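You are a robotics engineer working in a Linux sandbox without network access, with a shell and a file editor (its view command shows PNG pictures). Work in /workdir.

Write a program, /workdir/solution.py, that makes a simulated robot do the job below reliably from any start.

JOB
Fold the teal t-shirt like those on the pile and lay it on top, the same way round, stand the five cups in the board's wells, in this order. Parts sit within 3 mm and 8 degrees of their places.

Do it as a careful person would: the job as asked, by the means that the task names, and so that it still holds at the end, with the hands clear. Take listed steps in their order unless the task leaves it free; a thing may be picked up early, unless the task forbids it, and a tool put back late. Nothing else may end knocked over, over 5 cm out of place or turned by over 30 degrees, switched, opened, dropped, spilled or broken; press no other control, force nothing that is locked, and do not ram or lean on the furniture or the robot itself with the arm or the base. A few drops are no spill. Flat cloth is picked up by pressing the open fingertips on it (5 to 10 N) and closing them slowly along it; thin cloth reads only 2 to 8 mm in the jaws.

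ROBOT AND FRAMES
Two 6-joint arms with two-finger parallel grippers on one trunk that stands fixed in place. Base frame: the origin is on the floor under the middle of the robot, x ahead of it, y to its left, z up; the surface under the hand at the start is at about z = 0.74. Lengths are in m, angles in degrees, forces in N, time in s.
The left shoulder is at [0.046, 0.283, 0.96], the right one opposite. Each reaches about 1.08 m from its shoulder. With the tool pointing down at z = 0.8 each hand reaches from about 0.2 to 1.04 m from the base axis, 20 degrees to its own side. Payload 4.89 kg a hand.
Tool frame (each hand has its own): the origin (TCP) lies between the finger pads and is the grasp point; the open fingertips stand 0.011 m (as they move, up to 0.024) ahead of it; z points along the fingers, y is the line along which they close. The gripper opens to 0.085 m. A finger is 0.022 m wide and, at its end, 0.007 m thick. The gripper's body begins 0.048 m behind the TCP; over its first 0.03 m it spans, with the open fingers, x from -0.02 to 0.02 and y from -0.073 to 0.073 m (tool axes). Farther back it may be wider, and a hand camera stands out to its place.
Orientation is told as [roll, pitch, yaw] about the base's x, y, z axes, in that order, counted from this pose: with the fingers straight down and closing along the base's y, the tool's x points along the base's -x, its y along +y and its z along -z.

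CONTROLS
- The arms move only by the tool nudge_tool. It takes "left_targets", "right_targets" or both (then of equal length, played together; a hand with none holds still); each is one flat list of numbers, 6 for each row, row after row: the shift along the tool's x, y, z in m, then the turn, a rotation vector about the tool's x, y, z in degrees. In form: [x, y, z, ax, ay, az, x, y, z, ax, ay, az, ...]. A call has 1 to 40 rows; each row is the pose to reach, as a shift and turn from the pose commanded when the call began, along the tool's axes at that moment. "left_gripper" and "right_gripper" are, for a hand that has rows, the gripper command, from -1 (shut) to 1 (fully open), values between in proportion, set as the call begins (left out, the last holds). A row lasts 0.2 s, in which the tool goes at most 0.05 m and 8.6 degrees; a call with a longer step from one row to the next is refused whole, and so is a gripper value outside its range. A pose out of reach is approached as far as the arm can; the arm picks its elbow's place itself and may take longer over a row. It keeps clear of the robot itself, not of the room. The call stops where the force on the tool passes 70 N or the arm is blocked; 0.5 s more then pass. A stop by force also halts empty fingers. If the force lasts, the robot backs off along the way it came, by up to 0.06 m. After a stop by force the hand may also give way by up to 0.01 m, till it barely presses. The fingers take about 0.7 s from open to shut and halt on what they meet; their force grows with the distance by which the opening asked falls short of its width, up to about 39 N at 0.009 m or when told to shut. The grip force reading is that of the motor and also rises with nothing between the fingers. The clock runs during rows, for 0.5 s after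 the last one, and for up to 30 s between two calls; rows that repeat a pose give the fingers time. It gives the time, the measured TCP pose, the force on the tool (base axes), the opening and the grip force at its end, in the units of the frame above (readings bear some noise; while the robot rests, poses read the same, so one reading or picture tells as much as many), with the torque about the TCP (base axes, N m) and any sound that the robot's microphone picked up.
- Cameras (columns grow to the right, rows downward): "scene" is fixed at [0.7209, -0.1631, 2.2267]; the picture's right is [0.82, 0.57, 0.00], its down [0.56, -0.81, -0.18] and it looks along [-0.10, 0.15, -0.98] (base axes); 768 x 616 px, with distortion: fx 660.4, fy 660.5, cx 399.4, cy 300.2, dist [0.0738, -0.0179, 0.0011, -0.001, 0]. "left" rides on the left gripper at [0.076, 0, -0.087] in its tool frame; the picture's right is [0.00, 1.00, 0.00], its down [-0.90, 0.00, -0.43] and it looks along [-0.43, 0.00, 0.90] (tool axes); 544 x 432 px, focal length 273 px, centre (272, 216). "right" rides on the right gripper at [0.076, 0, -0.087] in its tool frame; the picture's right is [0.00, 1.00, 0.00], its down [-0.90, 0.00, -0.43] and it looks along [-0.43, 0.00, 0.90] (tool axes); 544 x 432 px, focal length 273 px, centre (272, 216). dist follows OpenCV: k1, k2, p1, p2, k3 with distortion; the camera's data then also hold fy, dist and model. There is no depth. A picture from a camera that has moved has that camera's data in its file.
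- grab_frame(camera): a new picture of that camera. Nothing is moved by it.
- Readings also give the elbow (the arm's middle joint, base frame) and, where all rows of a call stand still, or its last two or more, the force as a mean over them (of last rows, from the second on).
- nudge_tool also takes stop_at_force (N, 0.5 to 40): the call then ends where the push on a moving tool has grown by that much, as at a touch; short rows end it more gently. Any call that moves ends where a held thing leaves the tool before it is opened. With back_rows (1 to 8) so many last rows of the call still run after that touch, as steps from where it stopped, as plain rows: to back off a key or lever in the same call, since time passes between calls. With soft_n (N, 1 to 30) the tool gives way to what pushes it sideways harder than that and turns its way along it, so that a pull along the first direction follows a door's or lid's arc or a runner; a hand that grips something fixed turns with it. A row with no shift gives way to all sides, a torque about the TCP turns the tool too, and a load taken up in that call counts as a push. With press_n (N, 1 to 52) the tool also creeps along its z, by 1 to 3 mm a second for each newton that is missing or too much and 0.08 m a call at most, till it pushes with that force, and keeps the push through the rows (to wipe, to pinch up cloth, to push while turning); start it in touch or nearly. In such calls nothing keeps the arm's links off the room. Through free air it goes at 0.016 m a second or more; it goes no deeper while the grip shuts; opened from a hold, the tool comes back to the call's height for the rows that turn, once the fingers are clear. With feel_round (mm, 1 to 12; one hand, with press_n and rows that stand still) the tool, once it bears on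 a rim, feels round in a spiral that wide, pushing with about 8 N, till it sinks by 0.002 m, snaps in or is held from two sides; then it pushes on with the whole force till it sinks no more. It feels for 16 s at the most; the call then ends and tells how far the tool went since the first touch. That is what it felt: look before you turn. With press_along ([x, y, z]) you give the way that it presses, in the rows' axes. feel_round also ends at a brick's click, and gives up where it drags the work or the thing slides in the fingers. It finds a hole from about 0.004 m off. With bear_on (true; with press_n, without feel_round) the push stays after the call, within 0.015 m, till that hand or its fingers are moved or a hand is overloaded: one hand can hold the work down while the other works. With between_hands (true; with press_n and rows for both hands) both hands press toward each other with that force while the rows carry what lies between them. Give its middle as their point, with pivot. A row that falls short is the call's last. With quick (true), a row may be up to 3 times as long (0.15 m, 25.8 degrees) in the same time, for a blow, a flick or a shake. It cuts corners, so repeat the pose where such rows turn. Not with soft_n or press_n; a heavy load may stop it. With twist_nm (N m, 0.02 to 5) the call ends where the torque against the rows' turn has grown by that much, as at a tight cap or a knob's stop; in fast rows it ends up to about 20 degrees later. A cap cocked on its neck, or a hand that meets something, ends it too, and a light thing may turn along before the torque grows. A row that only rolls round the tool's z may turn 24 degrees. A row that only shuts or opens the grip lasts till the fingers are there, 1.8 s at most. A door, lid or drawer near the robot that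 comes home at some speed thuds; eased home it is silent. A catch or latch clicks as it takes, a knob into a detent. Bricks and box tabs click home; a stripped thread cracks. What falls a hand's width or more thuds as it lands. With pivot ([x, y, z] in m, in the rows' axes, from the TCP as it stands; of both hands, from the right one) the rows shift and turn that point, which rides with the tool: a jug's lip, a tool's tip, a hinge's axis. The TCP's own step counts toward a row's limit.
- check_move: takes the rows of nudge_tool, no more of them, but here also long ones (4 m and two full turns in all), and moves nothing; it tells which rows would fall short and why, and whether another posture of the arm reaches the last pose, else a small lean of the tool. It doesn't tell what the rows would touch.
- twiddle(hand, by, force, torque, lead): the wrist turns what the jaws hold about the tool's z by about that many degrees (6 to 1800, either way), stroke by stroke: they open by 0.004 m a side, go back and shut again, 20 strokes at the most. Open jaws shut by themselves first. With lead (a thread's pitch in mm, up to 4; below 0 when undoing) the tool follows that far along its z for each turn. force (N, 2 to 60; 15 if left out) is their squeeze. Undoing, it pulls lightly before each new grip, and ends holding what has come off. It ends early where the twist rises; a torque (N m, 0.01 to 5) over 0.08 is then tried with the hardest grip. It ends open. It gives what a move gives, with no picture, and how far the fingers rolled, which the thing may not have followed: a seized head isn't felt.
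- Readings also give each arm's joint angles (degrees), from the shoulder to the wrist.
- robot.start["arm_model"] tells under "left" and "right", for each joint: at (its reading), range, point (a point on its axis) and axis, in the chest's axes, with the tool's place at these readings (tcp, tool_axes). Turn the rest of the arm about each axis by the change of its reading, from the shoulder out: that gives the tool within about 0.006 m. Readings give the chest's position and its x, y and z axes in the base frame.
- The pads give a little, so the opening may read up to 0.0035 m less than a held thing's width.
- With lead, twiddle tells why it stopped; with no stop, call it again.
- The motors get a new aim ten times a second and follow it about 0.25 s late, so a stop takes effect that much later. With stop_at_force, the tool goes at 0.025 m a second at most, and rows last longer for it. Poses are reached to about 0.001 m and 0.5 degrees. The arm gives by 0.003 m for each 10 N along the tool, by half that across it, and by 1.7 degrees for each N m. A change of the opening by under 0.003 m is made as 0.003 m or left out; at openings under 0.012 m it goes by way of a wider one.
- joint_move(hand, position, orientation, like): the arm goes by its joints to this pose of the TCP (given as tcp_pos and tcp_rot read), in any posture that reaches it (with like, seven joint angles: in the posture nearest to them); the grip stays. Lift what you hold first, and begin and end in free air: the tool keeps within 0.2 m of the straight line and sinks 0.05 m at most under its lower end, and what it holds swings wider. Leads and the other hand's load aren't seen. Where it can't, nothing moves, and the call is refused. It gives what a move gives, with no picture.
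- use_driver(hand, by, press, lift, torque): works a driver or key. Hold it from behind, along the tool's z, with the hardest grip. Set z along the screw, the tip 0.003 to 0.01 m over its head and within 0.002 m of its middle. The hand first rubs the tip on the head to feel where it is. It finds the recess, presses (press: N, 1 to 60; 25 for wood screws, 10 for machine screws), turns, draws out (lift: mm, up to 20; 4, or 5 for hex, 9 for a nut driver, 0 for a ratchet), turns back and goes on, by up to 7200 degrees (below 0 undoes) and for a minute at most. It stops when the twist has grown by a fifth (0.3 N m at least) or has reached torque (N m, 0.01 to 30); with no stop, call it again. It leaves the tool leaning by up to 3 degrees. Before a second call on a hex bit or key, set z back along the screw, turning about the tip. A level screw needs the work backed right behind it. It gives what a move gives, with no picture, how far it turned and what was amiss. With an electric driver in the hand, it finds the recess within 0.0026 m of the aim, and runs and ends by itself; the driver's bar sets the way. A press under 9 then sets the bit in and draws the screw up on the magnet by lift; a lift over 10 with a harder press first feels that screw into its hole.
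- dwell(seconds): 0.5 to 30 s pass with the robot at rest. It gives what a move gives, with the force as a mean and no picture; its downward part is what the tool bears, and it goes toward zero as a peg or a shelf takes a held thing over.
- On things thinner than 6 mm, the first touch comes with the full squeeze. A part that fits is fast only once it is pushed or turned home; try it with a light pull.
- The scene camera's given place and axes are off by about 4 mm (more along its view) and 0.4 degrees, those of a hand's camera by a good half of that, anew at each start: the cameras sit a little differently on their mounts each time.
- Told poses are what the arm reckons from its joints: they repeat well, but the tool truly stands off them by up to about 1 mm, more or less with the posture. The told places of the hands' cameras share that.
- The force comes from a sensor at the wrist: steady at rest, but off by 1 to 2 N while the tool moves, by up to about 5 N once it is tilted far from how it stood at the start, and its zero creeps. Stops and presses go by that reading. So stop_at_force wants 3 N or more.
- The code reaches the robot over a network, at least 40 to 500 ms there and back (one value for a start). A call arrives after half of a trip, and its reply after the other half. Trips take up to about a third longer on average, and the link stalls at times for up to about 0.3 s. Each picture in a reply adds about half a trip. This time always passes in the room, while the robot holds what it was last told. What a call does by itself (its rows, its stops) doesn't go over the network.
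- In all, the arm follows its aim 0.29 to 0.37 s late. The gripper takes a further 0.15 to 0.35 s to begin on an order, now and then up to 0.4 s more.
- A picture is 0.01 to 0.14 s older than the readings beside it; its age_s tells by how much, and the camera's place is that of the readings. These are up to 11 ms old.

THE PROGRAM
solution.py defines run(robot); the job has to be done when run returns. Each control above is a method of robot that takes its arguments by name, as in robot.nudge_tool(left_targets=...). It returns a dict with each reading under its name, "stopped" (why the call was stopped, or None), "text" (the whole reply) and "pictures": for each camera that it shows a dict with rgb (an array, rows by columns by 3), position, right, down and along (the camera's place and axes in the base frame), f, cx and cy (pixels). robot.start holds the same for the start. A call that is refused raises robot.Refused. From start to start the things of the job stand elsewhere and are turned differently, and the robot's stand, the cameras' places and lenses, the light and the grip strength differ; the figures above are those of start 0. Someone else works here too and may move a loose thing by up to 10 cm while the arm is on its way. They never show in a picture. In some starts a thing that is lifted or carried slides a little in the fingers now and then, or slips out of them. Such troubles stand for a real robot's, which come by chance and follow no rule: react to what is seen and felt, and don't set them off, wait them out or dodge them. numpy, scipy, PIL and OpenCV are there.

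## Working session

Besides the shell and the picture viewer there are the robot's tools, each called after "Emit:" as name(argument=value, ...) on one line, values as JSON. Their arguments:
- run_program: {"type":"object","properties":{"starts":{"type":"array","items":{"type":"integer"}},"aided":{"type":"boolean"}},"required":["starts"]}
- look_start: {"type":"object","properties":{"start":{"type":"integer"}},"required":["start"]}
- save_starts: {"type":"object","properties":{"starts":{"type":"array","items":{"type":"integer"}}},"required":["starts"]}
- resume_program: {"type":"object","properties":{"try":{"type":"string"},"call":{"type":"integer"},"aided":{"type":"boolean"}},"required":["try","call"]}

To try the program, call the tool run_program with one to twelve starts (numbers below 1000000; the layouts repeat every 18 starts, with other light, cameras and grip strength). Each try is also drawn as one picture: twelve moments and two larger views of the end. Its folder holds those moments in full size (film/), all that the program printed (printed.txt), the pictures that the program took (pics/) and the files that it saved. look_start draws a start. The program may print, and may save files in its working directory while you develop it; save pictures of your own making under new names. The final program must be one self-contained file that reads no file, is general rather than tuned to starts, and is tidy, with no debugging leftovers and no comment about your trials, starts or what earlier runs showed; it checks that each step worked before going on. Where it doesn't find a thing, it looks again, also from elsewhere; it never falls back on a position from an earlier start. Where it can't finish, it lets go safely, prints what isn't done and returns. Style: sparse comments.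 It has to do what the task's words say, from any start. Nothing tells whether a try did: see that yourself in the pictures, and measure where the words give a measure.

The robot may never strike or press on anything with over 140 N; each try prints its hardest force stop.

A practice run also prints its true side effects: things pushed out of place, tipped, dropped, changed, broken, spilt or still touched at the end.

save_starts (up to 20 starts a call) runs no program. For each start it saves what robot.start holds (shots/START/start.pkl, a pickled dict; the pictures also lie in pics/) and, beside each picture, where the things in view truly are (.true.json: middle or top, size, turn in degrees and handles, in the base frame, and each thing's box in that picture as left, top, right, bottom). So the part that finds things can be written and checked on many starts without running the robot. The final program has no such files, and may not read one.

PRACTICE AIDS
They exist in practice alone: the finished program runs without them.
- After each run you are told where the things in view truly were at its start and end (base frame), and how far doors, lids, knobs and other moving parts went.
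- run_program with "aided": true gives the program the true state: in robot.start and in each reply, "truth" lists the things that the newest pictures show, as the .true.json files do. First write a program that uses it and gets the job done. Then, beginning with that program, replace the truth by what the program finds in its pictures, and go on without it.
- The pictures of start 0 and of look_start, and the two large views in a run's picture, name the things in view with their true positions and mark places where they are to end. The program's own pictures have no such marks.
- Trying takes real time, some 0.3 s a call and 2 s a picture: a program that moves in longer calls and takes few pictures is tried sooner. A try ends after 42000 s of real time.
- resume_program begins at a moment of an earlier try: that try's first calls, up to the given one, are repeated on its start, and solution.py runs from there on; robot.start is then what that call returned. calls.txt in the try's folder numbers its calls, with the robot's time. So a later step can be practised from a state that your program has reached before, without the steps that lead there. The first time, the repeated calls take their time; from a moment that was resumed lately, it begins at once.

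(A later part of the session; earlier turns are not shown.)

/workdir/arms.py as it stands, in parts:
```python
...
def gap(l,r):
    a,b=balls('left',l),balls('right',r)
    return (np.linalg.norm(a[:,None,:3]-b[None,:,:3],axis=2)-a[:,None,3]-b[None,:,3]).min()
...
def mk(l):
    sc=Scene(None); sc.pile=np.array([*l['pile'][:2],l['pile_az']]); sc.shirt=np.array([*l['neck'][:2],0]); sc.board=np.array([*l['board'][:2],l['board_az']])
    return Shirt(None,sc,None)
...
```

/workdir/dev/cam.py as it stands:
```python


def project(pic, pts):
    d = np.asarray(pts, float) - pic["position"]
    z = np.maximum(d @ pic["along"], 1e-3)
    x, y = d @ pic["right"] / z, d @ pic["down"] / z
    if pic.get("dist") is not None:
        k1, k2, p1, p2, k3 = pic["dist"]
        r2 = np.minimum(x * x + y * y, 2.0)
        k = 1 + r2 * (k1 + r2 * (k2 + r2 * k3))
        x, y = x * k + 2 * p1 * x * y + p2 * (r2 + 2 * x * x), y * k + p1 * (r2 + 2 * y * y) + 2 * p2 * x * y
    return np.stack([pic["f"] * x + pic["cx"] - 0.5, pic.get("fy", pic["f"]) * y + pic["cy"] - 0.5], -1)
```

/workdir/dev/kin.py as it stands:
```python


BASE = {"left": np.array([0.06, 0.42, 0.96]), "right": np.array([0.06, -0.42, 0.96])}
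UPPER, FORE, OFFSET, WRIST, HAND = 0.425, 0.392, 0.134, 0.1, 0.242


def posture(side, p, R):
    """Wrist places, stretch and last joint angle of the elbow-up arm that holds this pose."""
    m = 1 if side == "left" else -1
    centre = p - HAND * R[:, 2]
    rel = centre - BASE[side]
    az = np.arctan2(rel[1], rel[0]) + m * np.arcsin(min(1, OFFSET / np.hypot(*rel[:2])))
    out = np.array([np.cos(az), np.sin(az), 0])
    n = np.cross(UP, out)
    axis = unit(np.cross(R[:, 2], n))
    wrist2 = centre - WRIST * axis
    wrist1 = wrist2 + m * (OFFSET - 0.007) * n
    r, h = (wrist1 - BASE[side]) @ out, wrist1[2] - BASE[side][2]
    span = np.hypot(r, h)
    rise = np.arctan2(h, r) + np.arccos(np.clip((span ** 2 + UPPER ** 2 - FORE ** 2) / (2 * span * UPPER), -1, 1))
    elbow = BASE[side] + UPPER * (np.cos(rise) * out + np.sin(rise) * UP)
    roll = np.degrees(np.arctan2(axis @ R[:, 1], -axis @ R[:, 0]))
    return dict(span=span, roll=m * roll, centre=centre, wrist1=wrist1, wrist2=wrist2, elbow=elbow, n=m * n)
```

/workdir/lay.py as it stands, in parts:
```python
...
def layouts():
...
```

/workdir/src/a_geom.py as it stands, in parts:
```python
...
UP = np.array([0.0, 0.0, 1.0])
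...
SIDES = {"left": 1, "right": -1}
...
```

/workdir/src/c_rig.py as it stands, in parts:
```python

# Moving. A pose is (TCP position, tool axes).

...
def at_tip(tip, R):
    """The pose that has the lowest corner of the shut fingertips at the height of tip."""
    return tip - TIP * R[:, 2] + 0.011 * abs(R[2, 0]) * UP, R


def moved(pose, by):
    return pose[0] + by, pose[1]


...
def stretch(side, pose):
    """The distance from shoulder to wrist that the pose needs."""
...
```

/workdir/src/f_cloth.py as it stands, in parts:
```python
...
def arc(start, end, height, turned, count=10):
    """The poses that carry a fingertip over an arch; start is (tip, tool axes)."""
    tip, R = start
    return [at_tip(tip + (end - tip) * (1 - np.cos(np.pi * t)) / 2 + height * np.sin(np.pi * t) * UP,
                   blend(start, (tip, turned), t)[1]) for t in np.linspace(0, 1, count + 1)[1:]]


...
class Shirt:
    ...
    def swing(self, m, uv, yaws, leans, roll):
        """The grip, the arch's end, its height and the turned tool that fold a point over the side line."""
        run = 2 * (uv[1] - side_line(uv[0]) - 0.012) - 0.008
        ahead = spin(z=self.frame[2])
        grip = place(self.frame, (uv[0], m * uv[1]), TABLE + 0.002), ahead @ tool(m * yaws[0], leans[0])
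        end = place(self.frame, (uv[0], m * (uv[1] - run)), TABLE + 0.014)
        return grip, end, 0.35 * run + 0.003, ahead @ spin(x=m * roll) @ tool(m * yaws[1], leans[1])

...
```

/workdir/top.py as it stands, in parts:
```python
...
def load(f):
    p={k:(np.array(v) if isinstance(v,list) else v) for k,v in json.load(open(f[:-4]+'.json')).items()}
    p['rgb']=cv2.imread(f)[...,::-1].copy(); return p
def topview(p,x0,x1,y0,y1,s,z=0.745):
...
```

Emit:
run_program(starts=[68,61,63,56,60,54,67,58], aided=true)

```text
start 68: the program ran to its end; ended at 187 s after 102 calls; force stops 0; side effects: none; picture: runs/021_start68/film.png
truly, at the start (base frame, m): teal t-shirt middle [0.834, -0.05, 0.742], its own corners (two of the hem, then the upper outer ends) [[1.066, 0.116, 0.742], [1.065, -0.217, 0.742], [0.719, -0.303, 0.743], [0.719, 0.202, 0.743]], the middle of its top edge [0.631, -0.05, 0.742], 100% lying open; prize board middle [0.825, 0.417, 0.75], turned -136.0 degrees; prize cup middle [0.609, -0.536, 0.771], turned -117.0 degrees; prize cup middle [0.635, -0.357, 0.771], turned -172.0 degrees; prize cup middle [0.751, -0.486, 0.771], turned -144.0 degrees; prize cup middle [0.669, -0.548, 0.771], turned -170.0 degrees; prize cup middle [0.712, -0.405, 0.771], turned -97.0 degrees
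truly, at the end (base frame, m): teal t-shirt middle [0.944, -0.412, 0.794], its own corners (two of the hem, then the upper outer ends) [[1.054, -0.362, 0.806], [1.007, -0.416, 0.79], [1.023, -0.415, 0.789], [0.924, -0.444, 0.795]], the middle of its top edge [1.053, -0.41, 0.79], 29% lying open; prize board middle [0.825, 0.417, 0.75], turned -136.0 degrees; prize cup middle [0.609, -0.536, 0.771], turned -117.0 degrees; prize cup middle [0.635, -0.357, 0.771], turned -172.0 degrees; prize cup middle [0.751, -0.486, 0.771], turned -144.0 degrees; prize cup middle [0.669, -0.548, 0.771], turned -170.0 degrees; prize cup middle [0.712, -0.405, 0.771], turned -97.0 degrees; folded teal t-shirt middle [0.97, -0.408, 0.771], turned -97.0 degrees; folded teal t-shirt middle [0.965, -0.4, 0.75], turned -96.0 degrees
[6s 16w] None
[12s 20w] frame [ 0.633 -0.052 -0.223] [ 0.633 -0.052  0.195] 0.58
[16s 24w] change [0.01 0.05]
[24s 105w] pinch [0.0029, 0.0]
[32s 166w] frame [ 0.633 -0.052  0.195] [ 0.641 -0.028 -0.711] 0.53
[36s 171w] change [0.01 0.06]
[45s 241w] pinch [0.0033, 0.002]
[50s 303w] folded [0.0033, 0.002] None
[57s 355w] frame [0.633 0.055 0.195] [ 0.633  0.08  -5.994] 0.54
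[61s 359w] change [0.   0.02]
[69s 429w] pinch [0.0029, 0.0024]
[72s 461w] folded [0.0024, 0.0024] None
[79s 511w] strip [0.63  0.044 1.415] 0.429 0.194
[83s 515w] change [0.01 0.03]
[88s 565w] pinch [0.0029, 0.004]
[94s 647w] halved [0.0029, 0.0035] None
[100s 700w] strip [0.684 0.052 3.709] 0.213 0.203
[125s 720w] pushed 0.22 46 0.045 None [ 0.925 -0.186 28.042]
[128s 723w] pile [ 0.91  -0.196 37.507]
[131s 725w] package [0.683 0.052 3.562] 0.213 0.203
[135s 728w] change [0.05 0.09]
[141s 806w] pinch [0.0064, 0.0084]
[150s 963w] laid [0.0055, 0.0073] None
[178s 1116w] pushed -0.212 -49 0.038 None [  0.958  -0.402 -11.305]
[181s 1119w] pile [ 0.961 -0.401 -9.661] [  0.944  -0.405 -18.158]
[0.824]

start 61: the program ran to its end; ended at 273 s after 140 calls; force stops 0; side effects: none; picture: runs/021_start61/film.png
truly, at the start (base frame, m): teal t-shirt middle [0.834, 0.1, 0.742], its own corners (two of the hem, then the upper outer ends) [[1.066, 0.266, 0.742], [1.065, -0.067, 0.742], [0.719, -0.153, 0.743], [0.719, 0.352, 0.743]], the middle of its top edge [0.631, 0.1, 0.742], 100% lying open; prize board middle [0.853, 0.529, 0.75], turned 69.0 degrees; prize cup middle [0.701, -0.217, 0.771], turned -168.0 degrees; prize cup middle [0.623, -0.328, 0.771], turned -61.0 degrees; prize cup middle [0.726, -0.307, 0.771], turned -147.0 degrees; prize cup middle [0.68, -0.151, 0.771], turned 133.0 degrees; prize cup middle [0.646, -0.216, 0.771], turned -173.0 degrees
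truly, at the end (base frame, m): teal t-shirt middle [0.911, -0.239, 0.793], its own corners (two of the hem, then the upper outer ends) [[0.988, -0.166, 0.792], [0.982, -0.289, 0.797], [0.968, -0.217, 0.79], [0.954, -0.235, 0.792]], the middle of its top edge [1.03, -0.223, 0.783], 32% lying open; prize board middle [0.853, 0.529, 0.75], turned 69.0 degrees; prize cup middle [0.701, -0.217, 0.771], turned -168.0 degrees; prize cup middle [0.623, -0.328, 0.771], turned -61.0 degrees; prize cup middle [0.624, -0.094, 0.771], turned 180.0 degrees; prize cup middle [0.679, -0.151, 0.771], turned 133.0 degrees; prize cup middle [0.646, -0.216, 0.771], turned -173.0 degrees; folded teal t-shirt middle [0.928, -0.236, 0.771], turned -87.0 degrees; folded teal t-shirt middle [0.921, -0.233, 0.75], turned -87.0 degrees
[7s 9w] {'END_WIPE': 0.035, 'END_HEIGHT': 0.012, 'HALF_SHORT': 0.03}
[12s 13w] frame [ 0.633  0.099 -0.27 ] [ 0.634  0.101 -0.368] 0.73
[18s 17w] change [0.02 0.02]
[27s 156w] pinch [0.003, 0.0004]
[35s 218w] frame [ 0.634  0.101 -0.368] [0.635 0.118 0.071] 0.65
[40s 222w] change [0.02 0.04]
[50s 309w] pinch [0.0027, 0.0019]
[53s 354w] folded [0.0027, 0.0019] None
[60s 408w] frame [0.635 0.13  0.071] [ 0.634  0.124 -0.694] 0.68
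[65s 412w] change [0.02 0.  ]
[74s 492w] pinch [0.0027, 0.0023]
[77s 527w] folded [0.0023, 0.0023] None
[86s 586w] strip [0.635 0.113 0.545] 0.429 0.204
[91s 590w] change [0.02 0.  ]
[100s 678w] pinch [0.0, 0.0034]
[110s 757w] strip [0.696 0.114 1.188] 0.358 0.209
[114s 761w] change [0.01 0.  ]
[123s 874w] pinch [0.0049, 0.0042]
[129s 966w] halved [0.0046, 0.0042] None
[138s 1048w] strip [0.75  0.112 4.617] 0.167 0.206
[155s 1060w] pushed 0.05 3 0.06 None [ 0.921 -0.19   5.371]
[159s 1062w] pile [ 0.915 -0.191 10.338]
[190s 1084w] package [0.749 0.112 4.437] 0.166 0.205
[194s 1087w] change [0.02 0.03]
[199s 1131w] pinch [0.0072, 0.0068]
[209s 1240w] laid [0.0068, 0.0061] None
[229s 1311w] pushed -0.049 -8 0.055 None [ 0.921 -0.24   2.371]
[233s 1315w] pile [ 0.917 -0.225  7.655] [ 0.924 -0.24   2.371]
[246s 1332w] pushed -0.015 -4 0.055 None [ 0.918 -0.24   4.116]
[249s 1335w] pile [ 0.917 -0.225  7.508] [ 0.924 -0.24   2.371]
[262s 1353w] pushed -0.015 -3 0.055 None [ 0.918 -0.24   4.035]
[266s 1356w] pile [ 0.917 -0.226  7.389] [ 0.924 -0.24   2.371]
[266s 1356w] TROUBLE the pile is not back in its place
[0.816]

start 63: the program ran to its end; ended at 206 s after 126 calls; force stops 0; side effects: none; picture: runs/021_start63/film.png
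truly, at the start (base frame, m): teal t-shirt middle [0.834, 0.0, 0.742], its own corners (two of the hem, then the upper outer ends) [[1.066, 0.166, 0.742], [1.065, -0.167, 0.742], [0.719, -0.253, 0.743], [0.719, 0.252, 0.743]], the middle of its top edge [0.631, 0.0, 0.742], 100% lying open; prize board middle [0.77, 0.364, 0.75], turned -82.0 degrees; prize cup middle [0.691, -0.348, 0.771], turned -95.0 degrees; prize cup middle [0.765, -0.346, 0.771], turned -140.0 degrees; prize cup middle [0.632, -0.304, 0.771], turned 161.0 degrees; prize cup middle [0.656, -0.508, 0.771], turned -165.0 degrees; prize cup middle [0.712, -0.452, 0.771], turned 139.0 degrees
truly, at the end (base frame, m): teal t-shirt middle [0.987, -0.308, 0.789], its own corners (two of the hem, then the upper outer ends) [[1.019, -0.173, 0.745], [1.083, -0.302, 0.794], [1.035, -0.318, 0.787], [0.967, -0.22, 0.787]], the middle of its top edge [1.07, -0.254, 0.789], 32% lying open; prize board middle [0.77, 0.364, 0.75], turned -82.0 degrees; prize cup middle [0.691, -0.348, 0.771], turned -95.0 degrees; prize cup middle [0.765, -0.346, 0.771], turned -140.0 degrees; prize cup middle [0.632, -0.304, 0.771], turned 161.0 degrees; prize cup middle [0.656, -0.508, 0.771], turned -165.0 degrees; prize cup middle [0.712, -0.452, 0.771], turned 139.0 degrees; folded teal t-shirt middle [1.005, -0.298, 0.771], turned -61.0 degrees; folded teal t-shirt middle [1.004, -0.297, 0.75], turned -65.0 degrees
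[5s 14w] {'SLEEVE_WIPE': 0.025}
[11s 17w] frame [ 0.633 -0.     0.175] [ 0.633  0.001 -0.16 ] 0.77
[15s 20w] change [0.01 0.03]
[23s 98w] pinch [0.002, 0.0]
[30s 148w] frame [ 0.633  0.001 -0.16 ] [0.638 0.016 0.749] 0.62
[34s 152w] change [0.02 0.03]
[39s 194w] pinch [0.0017, 0.0]
[46s 237w] frame [0.638 0.016 0.749] [0.64  0.017 0.399] 0.69
[50s 240w] change [0.02 0.03]
[54s 269w] pinch [0.0027, 0.0017]
[58s 319w] folded [0.0024, 0.0017] None
[64s 355w] frame [0.64  0.049 0.399] [0.641 0.023 0.178] 0.62
[68s 358w] change [0.02 0.03]
[76s 439w] pinch [0.0024, 0.0027]
[79s 470w] folded [0.002, 0.0027] None
[90s 525w] change [0.02]
[98s 590w] pinch [0.0031]
[100s 621w] folded [0.0027] None
[106s 659w] frame [0.641 0.023 0.178] [0.633 0.052 0.543] 0.22
[106s 659w] strip [ 0.635  0.038 -0.097] 0.43 0.226
[110s 663w] change [0.03 0.  ]
[118s 738w] pinch [0.0017, 0.0024]
[124s 807w] halved [0.0017, 0.0024] None
[130s 857w] strip [ 0.677  0.045 -1.745] 0.211 0.239
[151s 874w] pushed 0.14 0 0.033 None [ 0.922 -0.182 28.208]
[154s 876w] pile [ 0.946 -0.173 17.785]
[158s 879w] package [ 0.677  0.046 -2.349] 0.211 0.237
[161s 882w] change [0.02 0.05]
[167s 944w] pinch [0.0044, 0.0048]
[175s 1052w] laid [0.0041, 0.0041] None
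[198s 1202w] pushed -0.138 10 0.06 None [ 1.    -0.3   28.208]
[202s 1208w] pile [ 1.011 -0.313 33.387] [ 0.988 -0.305 28.208]
[202s 1208w] TROUBLE the pile cannot be pushed
[0.811]

start 56: the program ran to its end; ended at 247 s after 155 calls; force stops 0; side effects: none; picture: runs/021_start56/film.png
truly, at the start (base frame, m): teal t-shirt middle [0.834, 0.0, 0.742], its own corners (two of the hem, then the upper outer ends) [[1.066, 0.166, 0.742], [1.065, -0.167, 0.742], [0.719, -0.253, 0.743], [0.719, 0.252, 0.743]], the middle of its top edge [0.631, 0.0, 0.742], 100% lying open; prize board middle [0.794, 0.436, 0.75], turned 35.0 degrees; prize cup middle [0.636, -0.365, 0.771], turned -117.0 degrees; prize cup middle [0.726, -0.456, 0.771], turned 159.0 degrees; prize cup middle [0.778, -0.526, 0.771], turned -95.0 degrees; prize cup middle [0.811, -0.323, 0.771], turned -117.0 degrees; prize cup middle [0.849, -0.201, 0.771], turned 105.0 degrees
truly, at the end (base frame, m): teal t-shirt middle [0.803, 0.041, 0.754], its own corners (two of the hem, then the upper outer ends) [[0.883, 0.166, 0.756], [0.861, -0.061, 0.752], [0.873, 0.04, 0.745], [0.828, 0.053, 0.758]], the middle of its top edge [0.793, 0.022, 0.769], 28% lying open; prize board middle [0.794, 0.436, 0.75], turned 35.0 degrees; prize cup middle [0.636, -0.365, 0.771], turned -117.0 degrees; prize cup middle [0.726, -0.456, 0.771], turned 159.0 degrees; prize cup middle [0.778, -0.526, 0.771], turned -95.0 degrees; prize cup middle [0.748, -0.304, 0.771], turned -90.0 degrees; prize cup middle [0.763, -0.228, 0.771], turned 90.0 degrees; folded teal t-shirt middle [0.991, -0.356, 0.771], turned -76.0 degrees; folded teal t-shirt middle [0.985, -0.343, 0.75], turned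 -73.0 degrees
[5s 15w] {'END_WIPE': 0.035, 'END_HEIGHT': 0.012, 'HALF_SHORT': 0.03, 'SLEEVE_WIPE': 0.025}
[10s 18w] frame [ 0.636 -0.    -0.085] [ 0.636  0.004 -0.249] 0.77
[15s 21w] change [0.01 0.  ]
[18s 43w] pinch [0.0016, 0.0008]
[26s 98w] frame [ 0.636  0.004 -0.249] [0.642 0.013 1.234] 0.65
[30s 102w] change [0.01 0.02]
[38s 183w] pinch [0.002, 0.002]
[42s 224w] folded [0.002, 0.002] None
[48s 259w] frame [0.641 0.045 1.234] [0.641 0.021 1.144] 0.65
[52s 262w] change [0.04 0.03]
[60s 347w] pinch [0.0027, 0.0023]
[62s 384w] folded [0.0027, 0.0023] None
[73s 443w] change [0.03]
[77s 471w] pinch [0.0023]
[80s 499w] folded [0.0023] None
[86s 540w] frame [0.641 0.021 1.144] [  0.66    0.234 -20.769] 0.16
[90s 543w] change [0.03]
[94s 575w] pinch [0.0039]
[96s 605w] folded [0.0035] None
[103s 650w] frame [0.641 0.033 1.144] [ 0.627  0.123 -2.203] 0.36
[103s 650w] strip [0.63  0.04  0.938] 0.424 0.238
[106s 653w] change [0.03 0.02]
[114s 745w] pinch [0.0, 0.0043]
[122s 812w] strip [ 0.692  0.046 -0.676] 0.358 0.24
[125s 816w] change [0.03 0.  ]
[133s 946w] pinch [0.0039, 0.0039]
[139s 1022w] halved [0.0039, 0.0031] None
[146s 1075w] strip [ 0.707  0.053 -4.66 ] 0.182 0.254
[191s 1109w] pushed 0.18 20 0.055 None [ 0.928 -0.18  23.943]
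[194s 1112w] pile [ 0.92  -0.183 27.295]
[220s 1132w] package [ 0.706  0.052 -4.792] 0.181 0.256
[239s 1163w] pushed -0.18 -23 0.055 None [ 0.969 -0.356  4.143]
[242s 1166w] pile [ 0.99  -0.349 16.555] [ 0.972 -0.355  4.143]
[242s 1166w] TROUBLE the folded shirt has come apart
[0.796]

start 60: the program ran to its end; ended at 162 s after 90 calls; force stops 0; side effects: none; picture: runs/021_start60/film.png
truly, at the start (base frame, m): teal t-shirt middle [0.784, 0.0, 0.742], its own corners (two of the hem, then the upper outer ends) [[1.016, 0.166, 0.742], [1.015, -0.167, 0.742], [0.669, -0.253, 0.743], [0.669, 0.252, 0.743]], the middle of its top edge [0.581, 0.0, 0.742], 100% lying open; prize board middle [0.776, 0.404, 0.75], turned -47.0 degrees; prize cup middle [0.576, -0.291, 0.771], turned 149.0 degrees; prize cup middle [0.565, -0.362, 0.771], turned -77.0 degrees; prize cup middle [0.611, -0.485, 0.771], turned 120.0 degrees; prize cup middle [0.623, -0.361, 0.771], turned -108.0 degrees; prize cup middle [0.564, -0.429, 0.771], turned -89.0 degrees; folded teal t-shirt middle [0.954, -0.358, 0.771], turned -86.0 degrees
truly, at the end (base frame, m): teal t-shirt middle [0.918, -0.358, 0.795], its own corners (two of the hem, then the upper outer ends) [[1.032, -0.311, 0.789], [0.997, -0.379, 0.807], [0.942, -0.334, 0.786], [0.939, -0.375, 0.794]], the middle of its top edge [1.013, -0.362, 0.796], 27% lying open; prize board middle [0.776, 0.404, 0.75], turned -47.0 degrees; prize cup middle [0.576, -0.291, 0.771], turned 149.0 degrees; prize cup middle [0.565, -0.362, 0.771], turned -77.0 degrees; prize cup middle [0.611, -0.485, 0.771], turned 120.0 degrees; prize cup middle [0.623, -0.361, 0.771], turned -108.0 degrees; prize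 cup middle [0.564, -0.429, 0.771], turned -89.0 degrees; folded teal t-shirt middle [0.946, -0.353, 0.771], turned -87.0 degrees; folded teal t-shirt middle [0.941, -0.351, 0.75], turned -87.0 degrees
[6s 14w] None
[11s 17w] frame [0.582 0.001 0.098] [0.582 0.001 0.019] 0.77
[16s 21w] change [0.01 0.03]
[24s 111w] pinch [0.0036, 0.0032]
[28s 174w] folded [0.0032, 0.0032] None
[35s 220w] frame [0.582 0.028 0.019] [0.583 0.023 1.527] 0.73
[39s 224w] change [0.02 0.05]
[44s 252w] pinch [0.0027, 0.0024]
[47s 295w] folded [0.0027, 0.0024] None
[54s 352w] strip [0.583 0.011 2.041] 0.433 0.177
[58s 355w] change [0.02 0.  ]
[66s 454w] pinch [0.0015, 0.0027]
[72s 524w] halved [0.0015, 0.0024] None
[79s 578w] strip [0.674 0.019 3.687] 0.21 0.186
[103s 596w] pushed 0.16 18 0.06 None [ 0.913 -0.203 21.911]
[106s 599w] pile [ 0.901 -0.205 26.896]
[109s 601w] package [0.674 0.019 3.469] 0.208 0.187
[113s 604w] change [0.1 0.1]
[119s 684w] pinch [0.0068, 0.008]
[128s 842w] laid [0.006, 0.0068] None
[153s 994w] pushed -0.161 -23 0.06 None [ 0.944 -0.36   4.311]
[156s 996w] pile [ 0.931 -0.352  3.187] [ 0.949 -0.359  4.311]
[0.82]

start 54: the program ran to its end; ended at 163 s after 89 calls; force stops 0; side effects: none; picture: runs/021_start54/film.png
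truly, at the start (base frame, m): teal t-shirt middle [0.734, 0.05, 0.742], its own corners (two of the hem, then the upper outer ends) [[0.966, 0.216, 0.742], [0.965, -0.117, 0.742], [0.619, -0.203, 0.743], [0.619, 0.302, 0.743]], the middle of its top edge [0.531, 0.05, 0.742], 100% lying open; prize board middle [0.689, 0.433, 0.75], turned -73.0 degrees; prize cup middle [0.635, -0.308, 0.771], turned -105.0 degrees; prize cup middle [0.553, -0.217, 0.771], turned 48.0 degrees; prize cup middle [0.674, -0.387, 0.771], turned 13.0 degrees; prize cup middle [0.52, -0.391, 0.771], turned -89.0 degrees; prize cup middle [0.644, -0.486, 0.771], turned -74.0 degrees; folded teal t-shirt middle [0.87, -0.241, 0.771], turned -78.0 degrees; folded teal t-shirt middle [0.866, -0.248, 0.75], turned -80.0 degrees
truly, at the end (base frame, m): teal t-shirt middle [0.85, -0.243, 0.797], its own corners (two of the hem, then the upper outer ends) [[0.94, -0.194, 0.793], [0.951, -0.238, 0.793], [0.874, -0.246, 0.786], [0.876, -0.248, 0.802]], the middle of its top edge [0.941, -0.223, 0.799], 26% lying open; prize board middle [0.689, 0.433, 0.75], turned -73.0 degrees; prize cup middle [0.635, -0.308, 0.771], turned -105.0 degrees; prize cup middle [0.553, -0.217, 0.771], turned 48.0 degrees; prize cup middle [0.643, -0.385, 0.771], turned 90.0 degrees; prize cup middle [0.52, -0.391, 0.771], turned -89.0 degrees; prize cup middle [0.644, -0.486, 0.771], turned -74.0 degrees; folded teal t-shirt middle [0.87, -0.241, 0.771], turned -78.0 degrees; folded teal t-shirt middle [0.866, -0.248, 0.75], turned -80.0 degrees
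[8s 16w] {'END_WIPE': 0.035, 'END_HEIGHT': 0.012, 'HALF_SHORT': 0.03}
[14s 19w] frame [0.531 0.05  0.037] [ 0.53   0.049 -0.077] 0.68
[20s 24w] change [0.02 0.05]
[29s 118w] pinch [0.0033, 0.0036]
[34s 185w] folded [0.0026, 0.0036] None
[41s 238w] frame [ 0.53   0.081 -0.077] [0.533 0.075 1.546] 0.61
[46s 242w] change [0.02 0.03]
[56s 349w] pinch [0.0036, 0.0023]
[59s 401w] folded [0.0033, 0.0023] None
[66s 463w] strip [ 0.533  0.069 -0.215] 0.434 0.166
[71s 467w] change [0. 0.]
[81s 564w] pinch [0.0026, 0.0026]
[86s 629w] halved [0.002, 0.0023] None
[94s 702w] strip [0.685 0.072 1.086] 0.21 0.178
[129s 729w] package [0.684 0.072 1.175] 0.21 0.179
[134s 732w] change [0.13 0.1 ]
[140s 800w] pinch [0.0063, 0.0063]
[149s 965w] laid [0.0059, 0.0056] None
[0.823]

start 67: the program ran to its end; ended at 203 s after 115 calls; force stops 0; side effects: none; picture: runs/021_start67/film.png
truly, at the start (base frame, m): teal t-shirt middle [0.734, 0.1, 0.742], its own corners (two of the hem, then the upper outer ends) [[0.966, 0.266, 0.742], [0.965, -0.067, 0.742], [0.619, -0.153, 0.743], [0.619, 0.352, 0.743]], the middle of its top edge [0.531, 0.1, 0.742], 100% lying open; prize board middle [0.792, 0.492, 0.75], turned -137.0 degrees; prize cup middle [0.549, -0.14, 0.771], turned 135.0 degrees; prize cup middle [0.624, -0.285, 0.771], turned -11.0 degrees; prize cup middle [0.563, -0.453, 0.771], turned 107.0 degrees; prize cup middle [0.513, -0.382, 0.771], turned -13.0 degrees; prize cup middle [0.531, -0.299, 0.771], turned -127.0 degrees; folded teal t-shirt middle [0.806, -0.279, 0.771], turned -64.0 degrees; folded teal t-shirt middle [0.803, -0.287, 0.75], turned -67.0 degrees
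truly, at the end (base frame, m): teal t-shirt middle [0.805, -0.284, 0.793], its own corners (two of the hem, then the upper outer ends) [[0.827, -0.259, 0.794], [0.857, -0.298, 0.799], [0.856, -0.249, 0.782], [0.849, -0.258, 0.799]], the middle of its top edge [0.913, -0.22, 0.769], 33% lying open; prize board middle [0.792, 0.492, 0.75], turned -137.0 degrees; prize cup middle [0.522, -0.175, 0.771], turned 90.0 degrees; prize cup middle [0.626, -0.34, 0.771], turned 0.0 degrees; prize cup middle [0.563, -0.453, 0.771], turned 107.0 degrees; prize cup middle [0.513, -0.382, 0.771], turned -13.0 degrees; prize cup middle [0.531, -0.299, 0.771], turned -127.0 degrees; folded teal t-shirt middle [0.806, -0.279, 0.771], turned -64.0 degrees; folded teal t-shirt middle [0.803, -0.287, 0.75], turned -67.0 degrees
[7s 10w] {'SLEEVE_WIPE': 0.025}
[12s 13w] frame [ 0.531  0.102 -0.253] [ 0.531  0.102 -0.129] 0.71
[18s 18w] change [0.02 0.02]
[27s 101w] pinch [0.002, 0.0036]
[30s 135w] folded [0.002, 0.0036] None
[37s 186w] frame [ 0.531  0.114 -0.129] [0.532 0.11  1.896] 0.7
[70s 213w] change [0.02 0.06]
[79s 286w] pinch [0.0032, 0.0029]
[82s 329w] folded [0.0029, 0.0029] None
[90s 392w] strip [0.533 0.112 0.071] 0.432 0.176
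[94s 396w] change [0.02 0.01]
[103s 488w] pinch [0.0, 0.0029]
[111s 546w] strip [0.591 0.113 0.535] 0.362 0.175
[115s 550w] change [0.02 0.  ]
[124s 654w] pinch [0.004, 0.0032]
[130s 731w] halved [0.0036, 0.0032] None
[137s 822w] strip [0.727 0.107 4.123] 0.169 0.188
[171s 848w] package [0.727 0.107 4.319] 0.169 0.188
[176s 851w] change [0.02 0.03]
[181s 909w] pinch [0.0059, 0.0068]
[191s 1050w] laid [0.0056, 0.0059] None
[0.812]

start 58: the program ran to its end; ended at 161 s after 88 calls; force stops 0; side effects: none; picture: runs/021_start58/film.png
truly, at the start (base frame, m): teal t-shirt middle [0.684, 0.15, 0.742], its own corners (two of the hem, then the upper outer ends) [[0.916, 0.316, 0.742], [0.915, -0.017, 0.742], [0.569, -0.103, 0.743], [0.569, 0.402, 0.743]], the middle of its top edge [0.481, 0.15, 0.742], 100% lying open; prize board middle [0.753, 0.46, 0.75], turned -82.0 degrees; prize cup middle [0.516, -0.112, 0.771], turned -128.0 degrees; prize cup middle [0.579, -0.151, 0.771], turned -104.0 degrees; prize cup middle [0.476, -0.253, 0.771], turned 55.0 degrees; prize cup middle [0.527, -0.358, 0.771], turned -125.0 degrees; prize cup middle [0.468, -0.182, 0.771], turned 82.0 degrees; folded teal t-shirt middle [0.803, -0.157, 0.771], turned -90.0 degrees; folded teal t-shirt middle [0.797, -0.163, 0.75], turned -93.0 degrees
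truly, at the end (base frame, m): teal t-shirt middle [0.786, -0.159, 0.796], its own corners (two of the hem, then the upper outer ends) [[0.887, -0.147, 0.801], [0.889, -0.196, 0.799], [0.791, -0.173, 0.786], [0.82, -0.178, 0.798]], the middle of its top edge [0.877, -0.162, 0.803], 25% lying open; prize board middle [0.753, 0.46, 0.75], turned -82.0 degrees; prize cup middle [0.548, -0.229, 0.771], turned -90.0 degrees; prize cup middle [0.579, -0.151, 0.771], turned -104.0 degrees; prize cup middle [0.476, -0.253, 0.771], turned 55.0 degrees; prize cup middle [0.527, -0.358, 0.771], turned -125.0 degrees; prize cup middle [0.468, -0.182, 0.771], turned 82.0 degrees; folded teal t-shirt middle [0.803, -0.157, 0.771], turned -90.0 degrees; folded teal t-shirt middle [0.797, -0.163, 0.75], turned -93.0 degrees
[7s 16w] {'END_WIPE': 0.035, 'END_HEIGHT': 0.012, 'HALF_SHORT': 0.03, 'SLEEVE_WIPE': 0.025}
[13s 19w] frame [ 0.481  0.149 -0.057] [0.482 0.148 0.036] 0.77
[18s 23w] change [0.02 0.02]
[28s 105w] pinch [0.0024, 0.0032]
[32s 160w] folded [0.0024, 0.0028] None
[41s 220w] frame [0.482 0.16  0.036] [0.481 0.16  0.762] 0.71
[74s 248w] change [0.01 0.02]
[83s 330w] pinch [0.0036, 0.0032]
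[86s 374w] folded [0.0032, 0.0028] None
[94s 442w] strip [ 0.479  0.176 -3.927] 0.435 0.169
[99s 445w] change [0.   0.02]
[108s 547w] pinch [0.002, 0.0048]
[114s 614w] halved [0.002, 0.0024] None
[122s 690w] strip [ 0.684  0.166 -5.252] 0.211 0.181
[128s 695w] package [ 0.685  0.166 -4.953] 0.209 0.18
[132s 699w] change [0.11 0.1 ]
[138s 747w] pinch [0.0064, 0.0069]
[148s 903w] laid [0.006, 0.006] None
[0.824]
```

```bash
cd /workdir
cat > rep.py <<'E'
# usage: rep.py out dirs...  : per run, top views of shirt after each step + final top + side view
import sys,glob,json,re,os,numpy as np,cv2
from top import load,topview
rows=[]; H=int(os.environ.get('H',300)); N=int(os.environ.get('N',3))
for d in sys.argv[2:]:
    fs=sorted(glob.glob(d+'/pics/*_[lr]*.png')); P=[(f,load(f)) for f in fs]
    high=[(f,p) for f,p in P if p['position'][2]>1.0 and int(f.split('/')[-1][:3])>13]
    L=[x for x in high if 'left' in x[0]]; R=[x for x in high if 'right' in x[0]]
    def aim(p):
        a=p['along']-0.257*p['down']; return p['position']+a*(0.75-p['position'][2])/a[2]
    dist=lambda p:np.linalg.norm(aim(p)-p['position'])
    ims=[]
    big=[x for x in L if dist(x[1])>.53][-N:]
    for f,p in big:
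        c=aim(p); ims.append(topview(p,c[0]-.27,c[0]+.25,c[1]-.17,c[1]+.17,H/.52,z=.75))
    while len(ims)<N: ims.append(ims[0]*0)
    f,p=L[-1]; c=aim(p); ims.append(topview(p,c[0]-.08,c[0]+.22,c[1]-.13,c[1]+.13,H/.3,z=.755))
    f,p=R[-1]; c=aim(p); ims.append(topview(p,c[0]-.16,c[0]+.16,c[1]-.15,c[1]+.15,H/.32,z=.795))
    im=cv2.imread(fs[-1])[::-1,::-1][60:250,120:424]; ims.append(cv2.resize((255*(im/255.)**.7).astype(np.uint8),None,fx=1.2,fy=2))
    row=np.hstack([cv2.resize(i,(i.shape[1],H)) for i in ims]); cv2.putText(row,d.split('/')[-1],(30,28),0,.5,(255,0,0),1); rows.append(row)
W=max(r.shape[1] for r in rows)
cv2.imwrite(sys.argv[1],np.vstack([np.pad(r,((0,0),(0,W-r.shape[1]),(0,0))) for r in rows]),[1,88])
E
python3 rep.py v/a.jpg runs/021_start{54,58,60,67}; python3 rep.py v/b.jpg runs/021_start{56,61,63,68}
```

```text
(no output)
```

View /workdir/v/a.jpg

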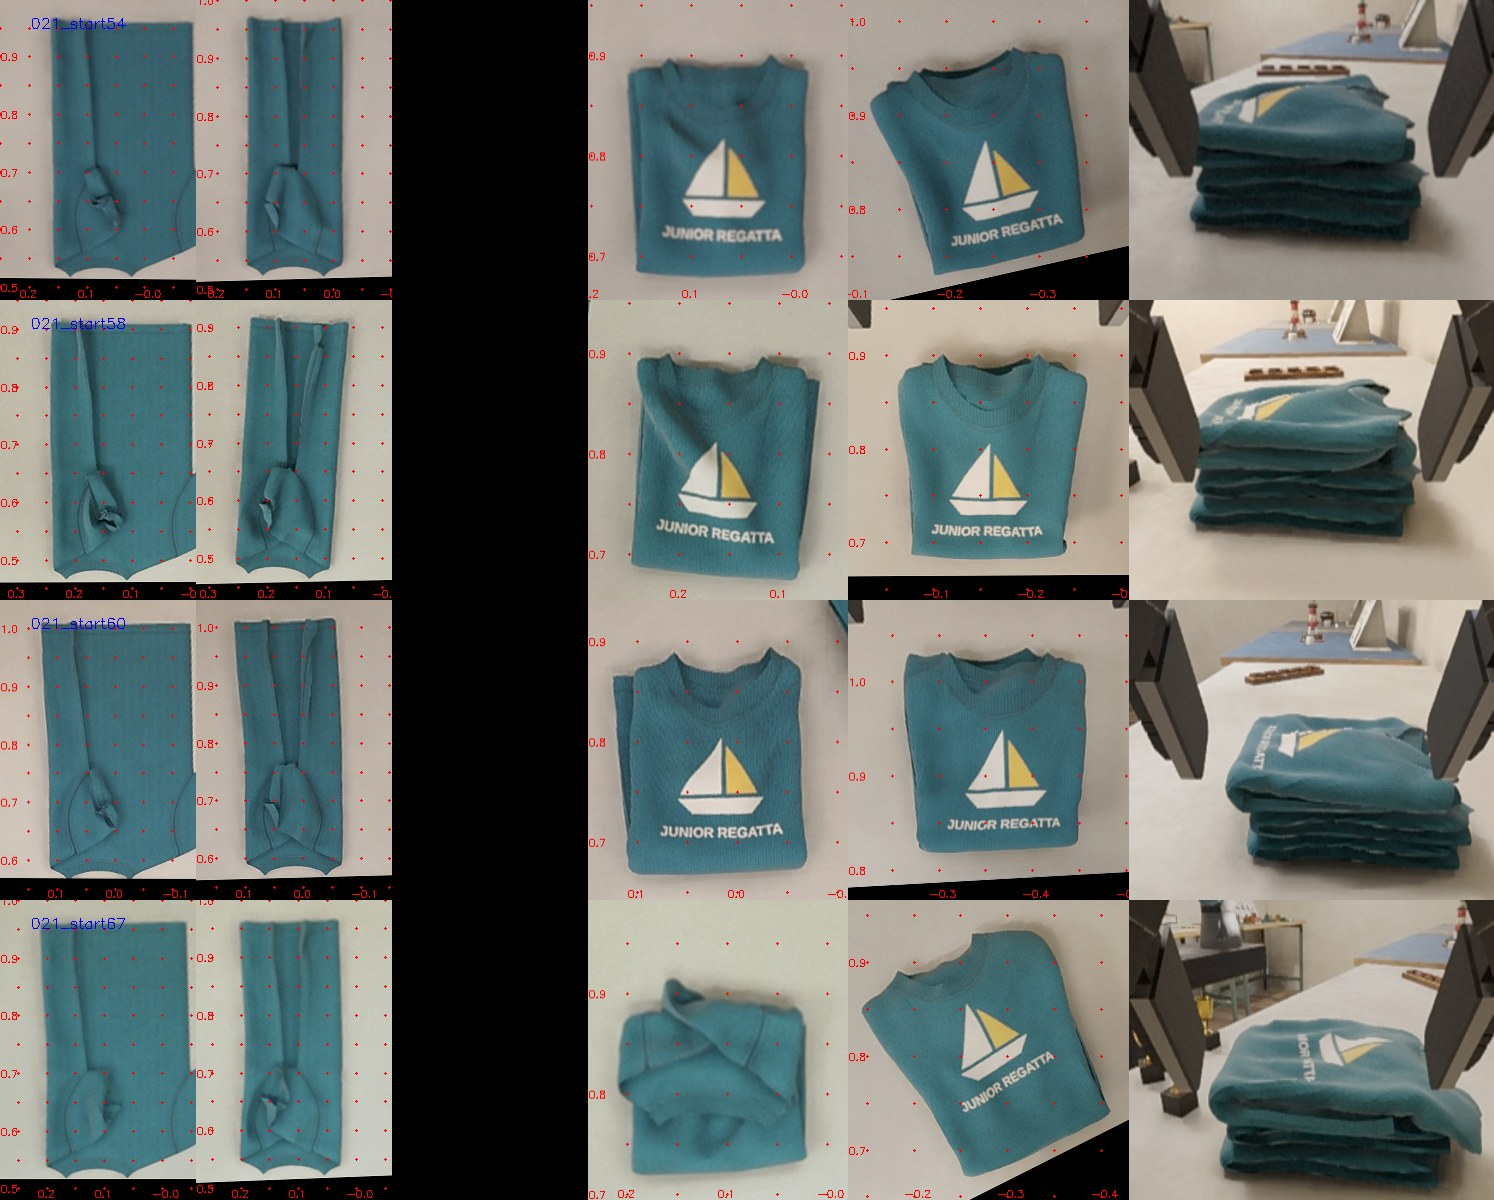

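View /workdir/v/b.jpg

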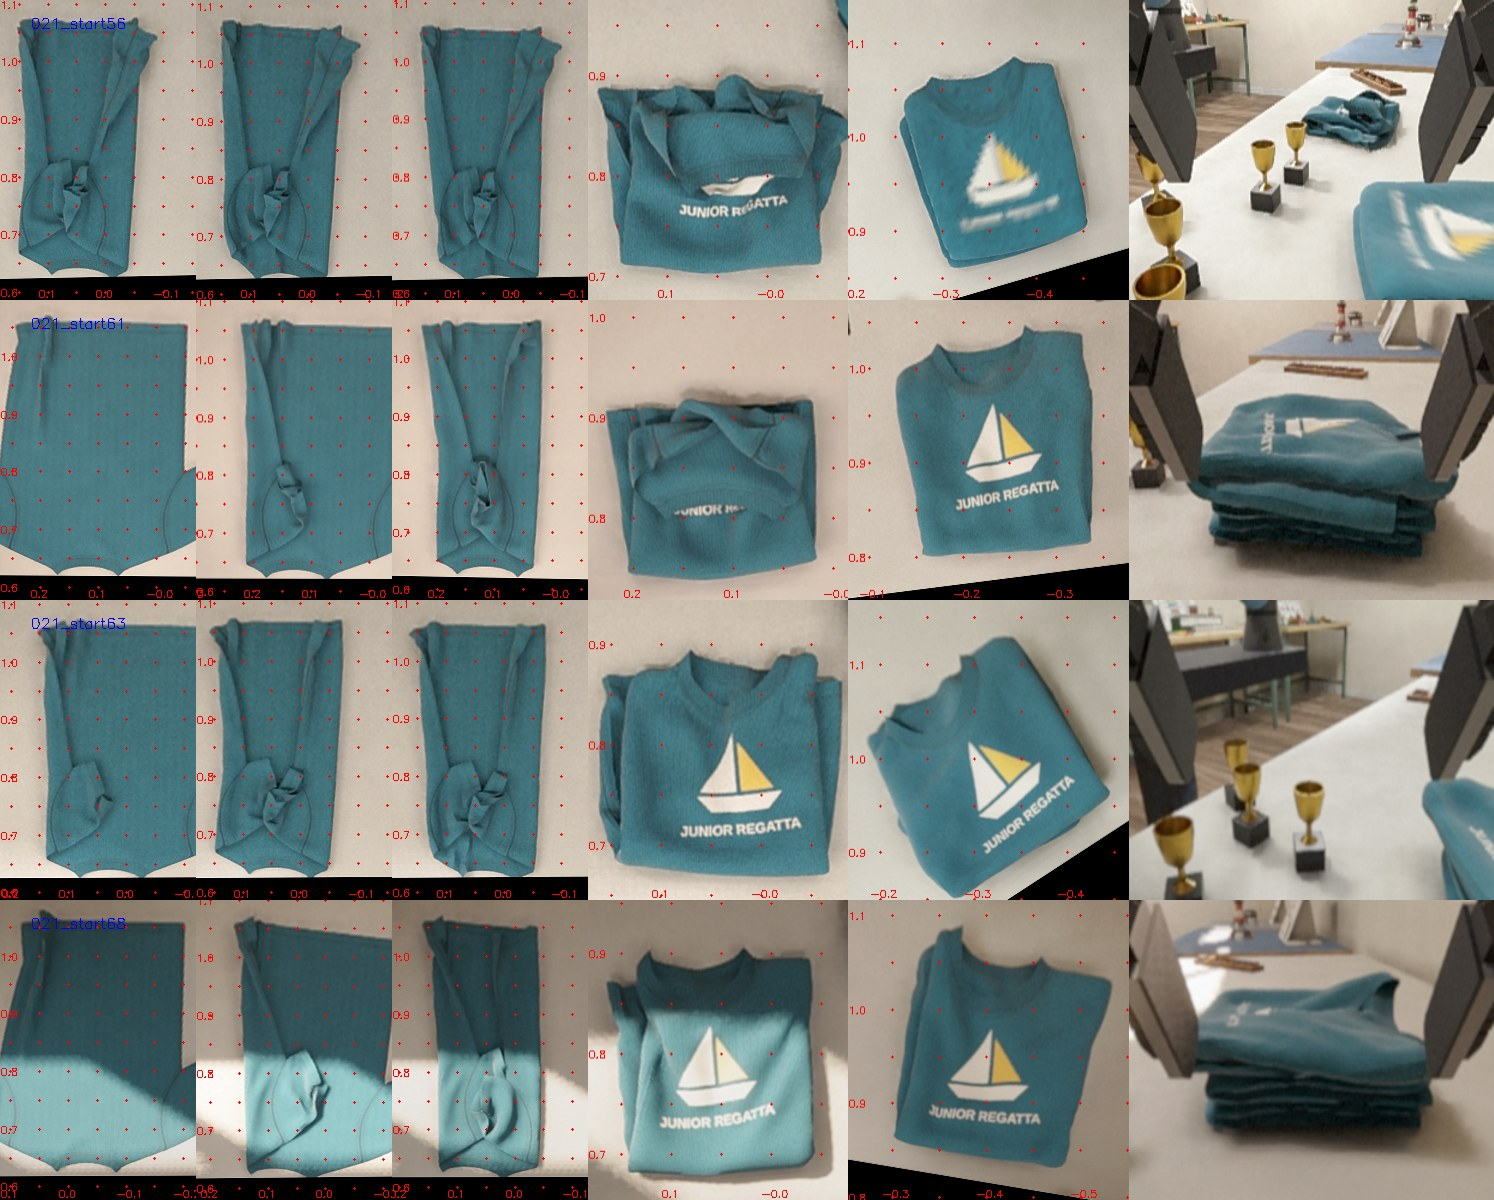

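```bash
cd /workdir; cat > t12.py <<'E'
exec(open('arms.py').read().split("if __name__")[0])
def case(x,y,m,hem,sl):
    sh=mk(L0); sh.frame=np.array([x,y,0.])
    hh,ss=list(SIDES)[::m]
    u,lean,y0,y1=hem
    sw={hh:sh.swing(m,(u,.15),(-y0,-y1),(lean,lean),0), ss:sh.swing(m,(sl[0],.15),sl[1],sl[2],sl[3])}
    P={s:[moved(at_tip(*sw[s][0]),.06*UP),at_tip(*sw[s][0])]+arc(*sw[s],count=4) for s in sw}
    for s in P: P[s].append(moved(P[s][-1],np.array([0,-m*.025,0])))
    st=max(stretch(hh,p) for p in P[hh])
    return (min(gap(a,b) for a,b in zip(P['left'],P['right'])) if st<.803 else -1),st
L0=layouts()[0]
sl=(.07,(10,-10),(35,35),0)
for x,y in ((.53,0),(.53,-.06),(.53,-.11),(.53,-.16),(.58,0),(.58,-.06),(.58,-.11),(.63,0)):
    for u in (.405,.385):
        out=[]
        for y0,y1 in ((0,0),(-10,10),(0,10),(-10,20),(10,10),(0,20),(10,20),(20,20)):
            for lean in range(20,47,2):
                g,s=case(x,y,1,(u,lean,y0,y1),sl)
                if s<.803: out.append(f'{y0}/{y1}:{lean},{g:.3f}'); break
        print(x,y,u,*out)
E
python3 t12.py; for s in 60 63; do cat runs/021_start$s/calls.txt | awk '{printf "%s:%.1f ", $1, $2-p; p=$2}' | cut -c1-700; echo; done
```

```text
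0.53 0 0.405 0/0:20,0.109 -10/10:20,0.110 0/10:20,0.110 -10/20:20,0.111 10/10:20,0.112 0/20:20,0.111 10/20:20,0.114 20/20:20,0.119
0.53 0 0.385 0/0:20,0.093 -10/10:20,0.094 0/10:20,0.094 -10/20:20,0.095 10/10:20,0.097 0/20:20,0.095 10/20:20,0.098 20/20:20,0.103
0.53 -0.06 0.405 0/0:20,0.113 -10/10:20,0.114 0/10:20,0.114 -10/20:20,0.114 10/10:20,0.117 0/20:20,0.114 10/20:20,0.118 20/20:20,0.123
0.53 -0.06 0.385 0/0:20,0.098 -10/10:20,0.098 0/10:20,0.098 -10/20:20,0.099 10/10:20,0.101 0/20:20,0.099 10/20:20,0.103 20/20:20,0.108
0.53 -0.11 0.405 0/0:26,0.089 -10/10:24,0.098 0/10:24,0.099 -10/20:22,0.108 10/10:24,0.103 0/20:22,0.109 10/20:22,0.113 20/20:22,0.120
0.53 -0.11 0.385 0/0:20,0.102 -10/10:20,0.102 0/10:20,0.103 -10/20:20,0.103 10/10:20,0.106 0/20:20,0.103 10/20:20,0.107 20/20:20,0.113
0.53 -0.16 0.405 0/0:36,0.053 -10/10:32,0.065 0/10:32,0.069 -10/20:30,0.074 10/10:32,0.077 0/20:30,0.077 10/20:30,0.086 20/20:30,0.097
0.53 -0.16 0.385 0/0:30,0.060 -10/10:26,0.077 0/10:26,0.080 -10/20:24,0.087 10/10:26,0.085 0/20:24,0.089 10/20:24,0.095 20/20:24,0.103
0.58 0 0.405 0/0:24,0.089 -10/10:22,0.100 0/10:22,0.100 -10/20:22,0.100 10/10:22,0.103 0/20:22,0.100 10/20:22,0.104 20/20:22,0.110
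0.58 0 0.385 0/0:20,0.093 -10/10:20,0.094 0/10:20,0.094 -10/20:20,0.094 10/10:20,0.096 0/20:20,0.094 10/20:20,0.098 20/20:20,0.103
0.58 -0.06 0.405 0/0:32,0.058 -10/10:30,0.065 0/10:30,0.067 -10/20:28,0.075 10/10:30,0.073 0/20:28,0.076 10/20:28,0.083 20/20:28,0.092
0.58 -0.06 0.385 0/0:26,0.068 -10/10:24,0.078 0/10:24,0.078 -10/20:22,0.088 10/10:24,0.082 0/20:22,0.088 10/20:22,0.093 20/20:22,0.099
0.58 -0.11 0.405 0/0:46,0.018 -10/10:38,0.036 0/10:38,0.041 -10/20:36,0.043 10/10:38,0.049 0/20:36,0.048 10/20:36,0.059 20/20:36,0.068
0.58 -0.11 0.385 0/0:36,0.030 -10/10:32,0.043 0/10:32,0.046 -10/20:30,0.052 10/10:32,0.055 0/20:30,0.055 10/20:30,0.064 20/20:30,0.075
0.63 0 0.405 0/0:40,0.027 -10/10:36,0.037 0/10:36,0.039 -10/20:36,0.037 10/10:36,0.047 0/20:36,0.039 10/20:36,0.049 20/20:36,0.060
0.63 0 0.385 0/0:32,0.036 -10/10:30,0.045 0/10:30,0.046 -10/20:30,0.045 10/10:30,0.051 0/20:30,0.046 10/20:30,0.053 20/20:30,0.064
1:1.7 2:0.2 3:0.3 4:1.5 5:0.2 6:0.2 7:1.9 8:0.1 9:0.2 10:4.9 11:0.1 12:2.9 13:1.5 14:0.1 15:0.2 16:1.4 17:1.0 18:5.8 19:1.3 20:2.8 21:1.7 22:1.4 23:1.4 24:2.3 25:0.1 26:2.4 27:1.5 28:0.1 29:0.2 30:1.4 31:1.0 32:2.2 33:2.9 34:1.8 35:1.5 36:1.4 37:2.5 38:0.1 39:2.5 40:1.3 41:0.1 42:0.2 43:1.3 44:1.1 45:5.8 46:2.1 47:3.6 48:1.9 49:1.0 50:1.4 51:2.5 52:0.1 53:3.3 54:0.1 55:3.4 56:1.2 57:4.5 58:8.8 59:2.6 60:1.5 61:2.0 62:0.1 63:2.6 64:0.1 65:2.5 66:1.2 67:0.2 68:0.2 69:1.4 70:1.0 71:3.3 72:2.5 73:3.2 74:3.0 75:1.7 76:1.6 77:1.3 78:3.4 79:1.3 80:4.2 81:8.9 82:2.6 83:1.5 84:2.0 85:0.1 86:1.5 87:0.2 88:2.4 89:1.3 90:0.1 

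1:1.9 2:0.1 3:0.2 4:1.3 5:0.1 6:0.1 7:1.5 8:0.1 9:0.1 10:5.3 11:0.1 12:2.8 13:1.3 14:0.1 15:0.1 16:1.1 17:0.9 18:5.7 19:1.9 20:1.3 21:1.3 22:2.4 23:0.1 24:2.9 25:1.3 26:0.1 27:0.1 28:1.1 29:1.0 30:2.7 31:2.1 32:1.4 33:1.3 34:2.4 35:0.1 36:2.6 37:1.3 38:0.1 39:0.1 40:1.1 41:0.9 42:1.9 43:1.2 44:2.6 45:1.5 46:1.3 47:1.3 48:2.1 49:0.1 50:2.4 51:1.3 52:0.0 53:0.4 54:1.3 55:0.9 56:5.6 57:2.7 58:1.8 59:1.2 60:1.3 61:2.4 62:0.1 63:2.4 64:1.4 65:0.0 66:1.3 67:0.9 68:5.7 69:2.7 70:1.5 71:1.3 72:1.3 73:2.1 74:0.0 75:2.4 76:1.2 77:0.0 78:0.1 79:1.1 80:0.9 81:5.7 82:2.3 83:3.5 84:1.7 85:0.9 86:1.5 87:2.1 88:0.1 89:3.1 90:0.1 91:3.0 92:1.3 93:4.3 94:8.7 95:0.9 96:1.3 97:1.9 98:0.0 99:3.2 100:0.1 101:2.2 
```

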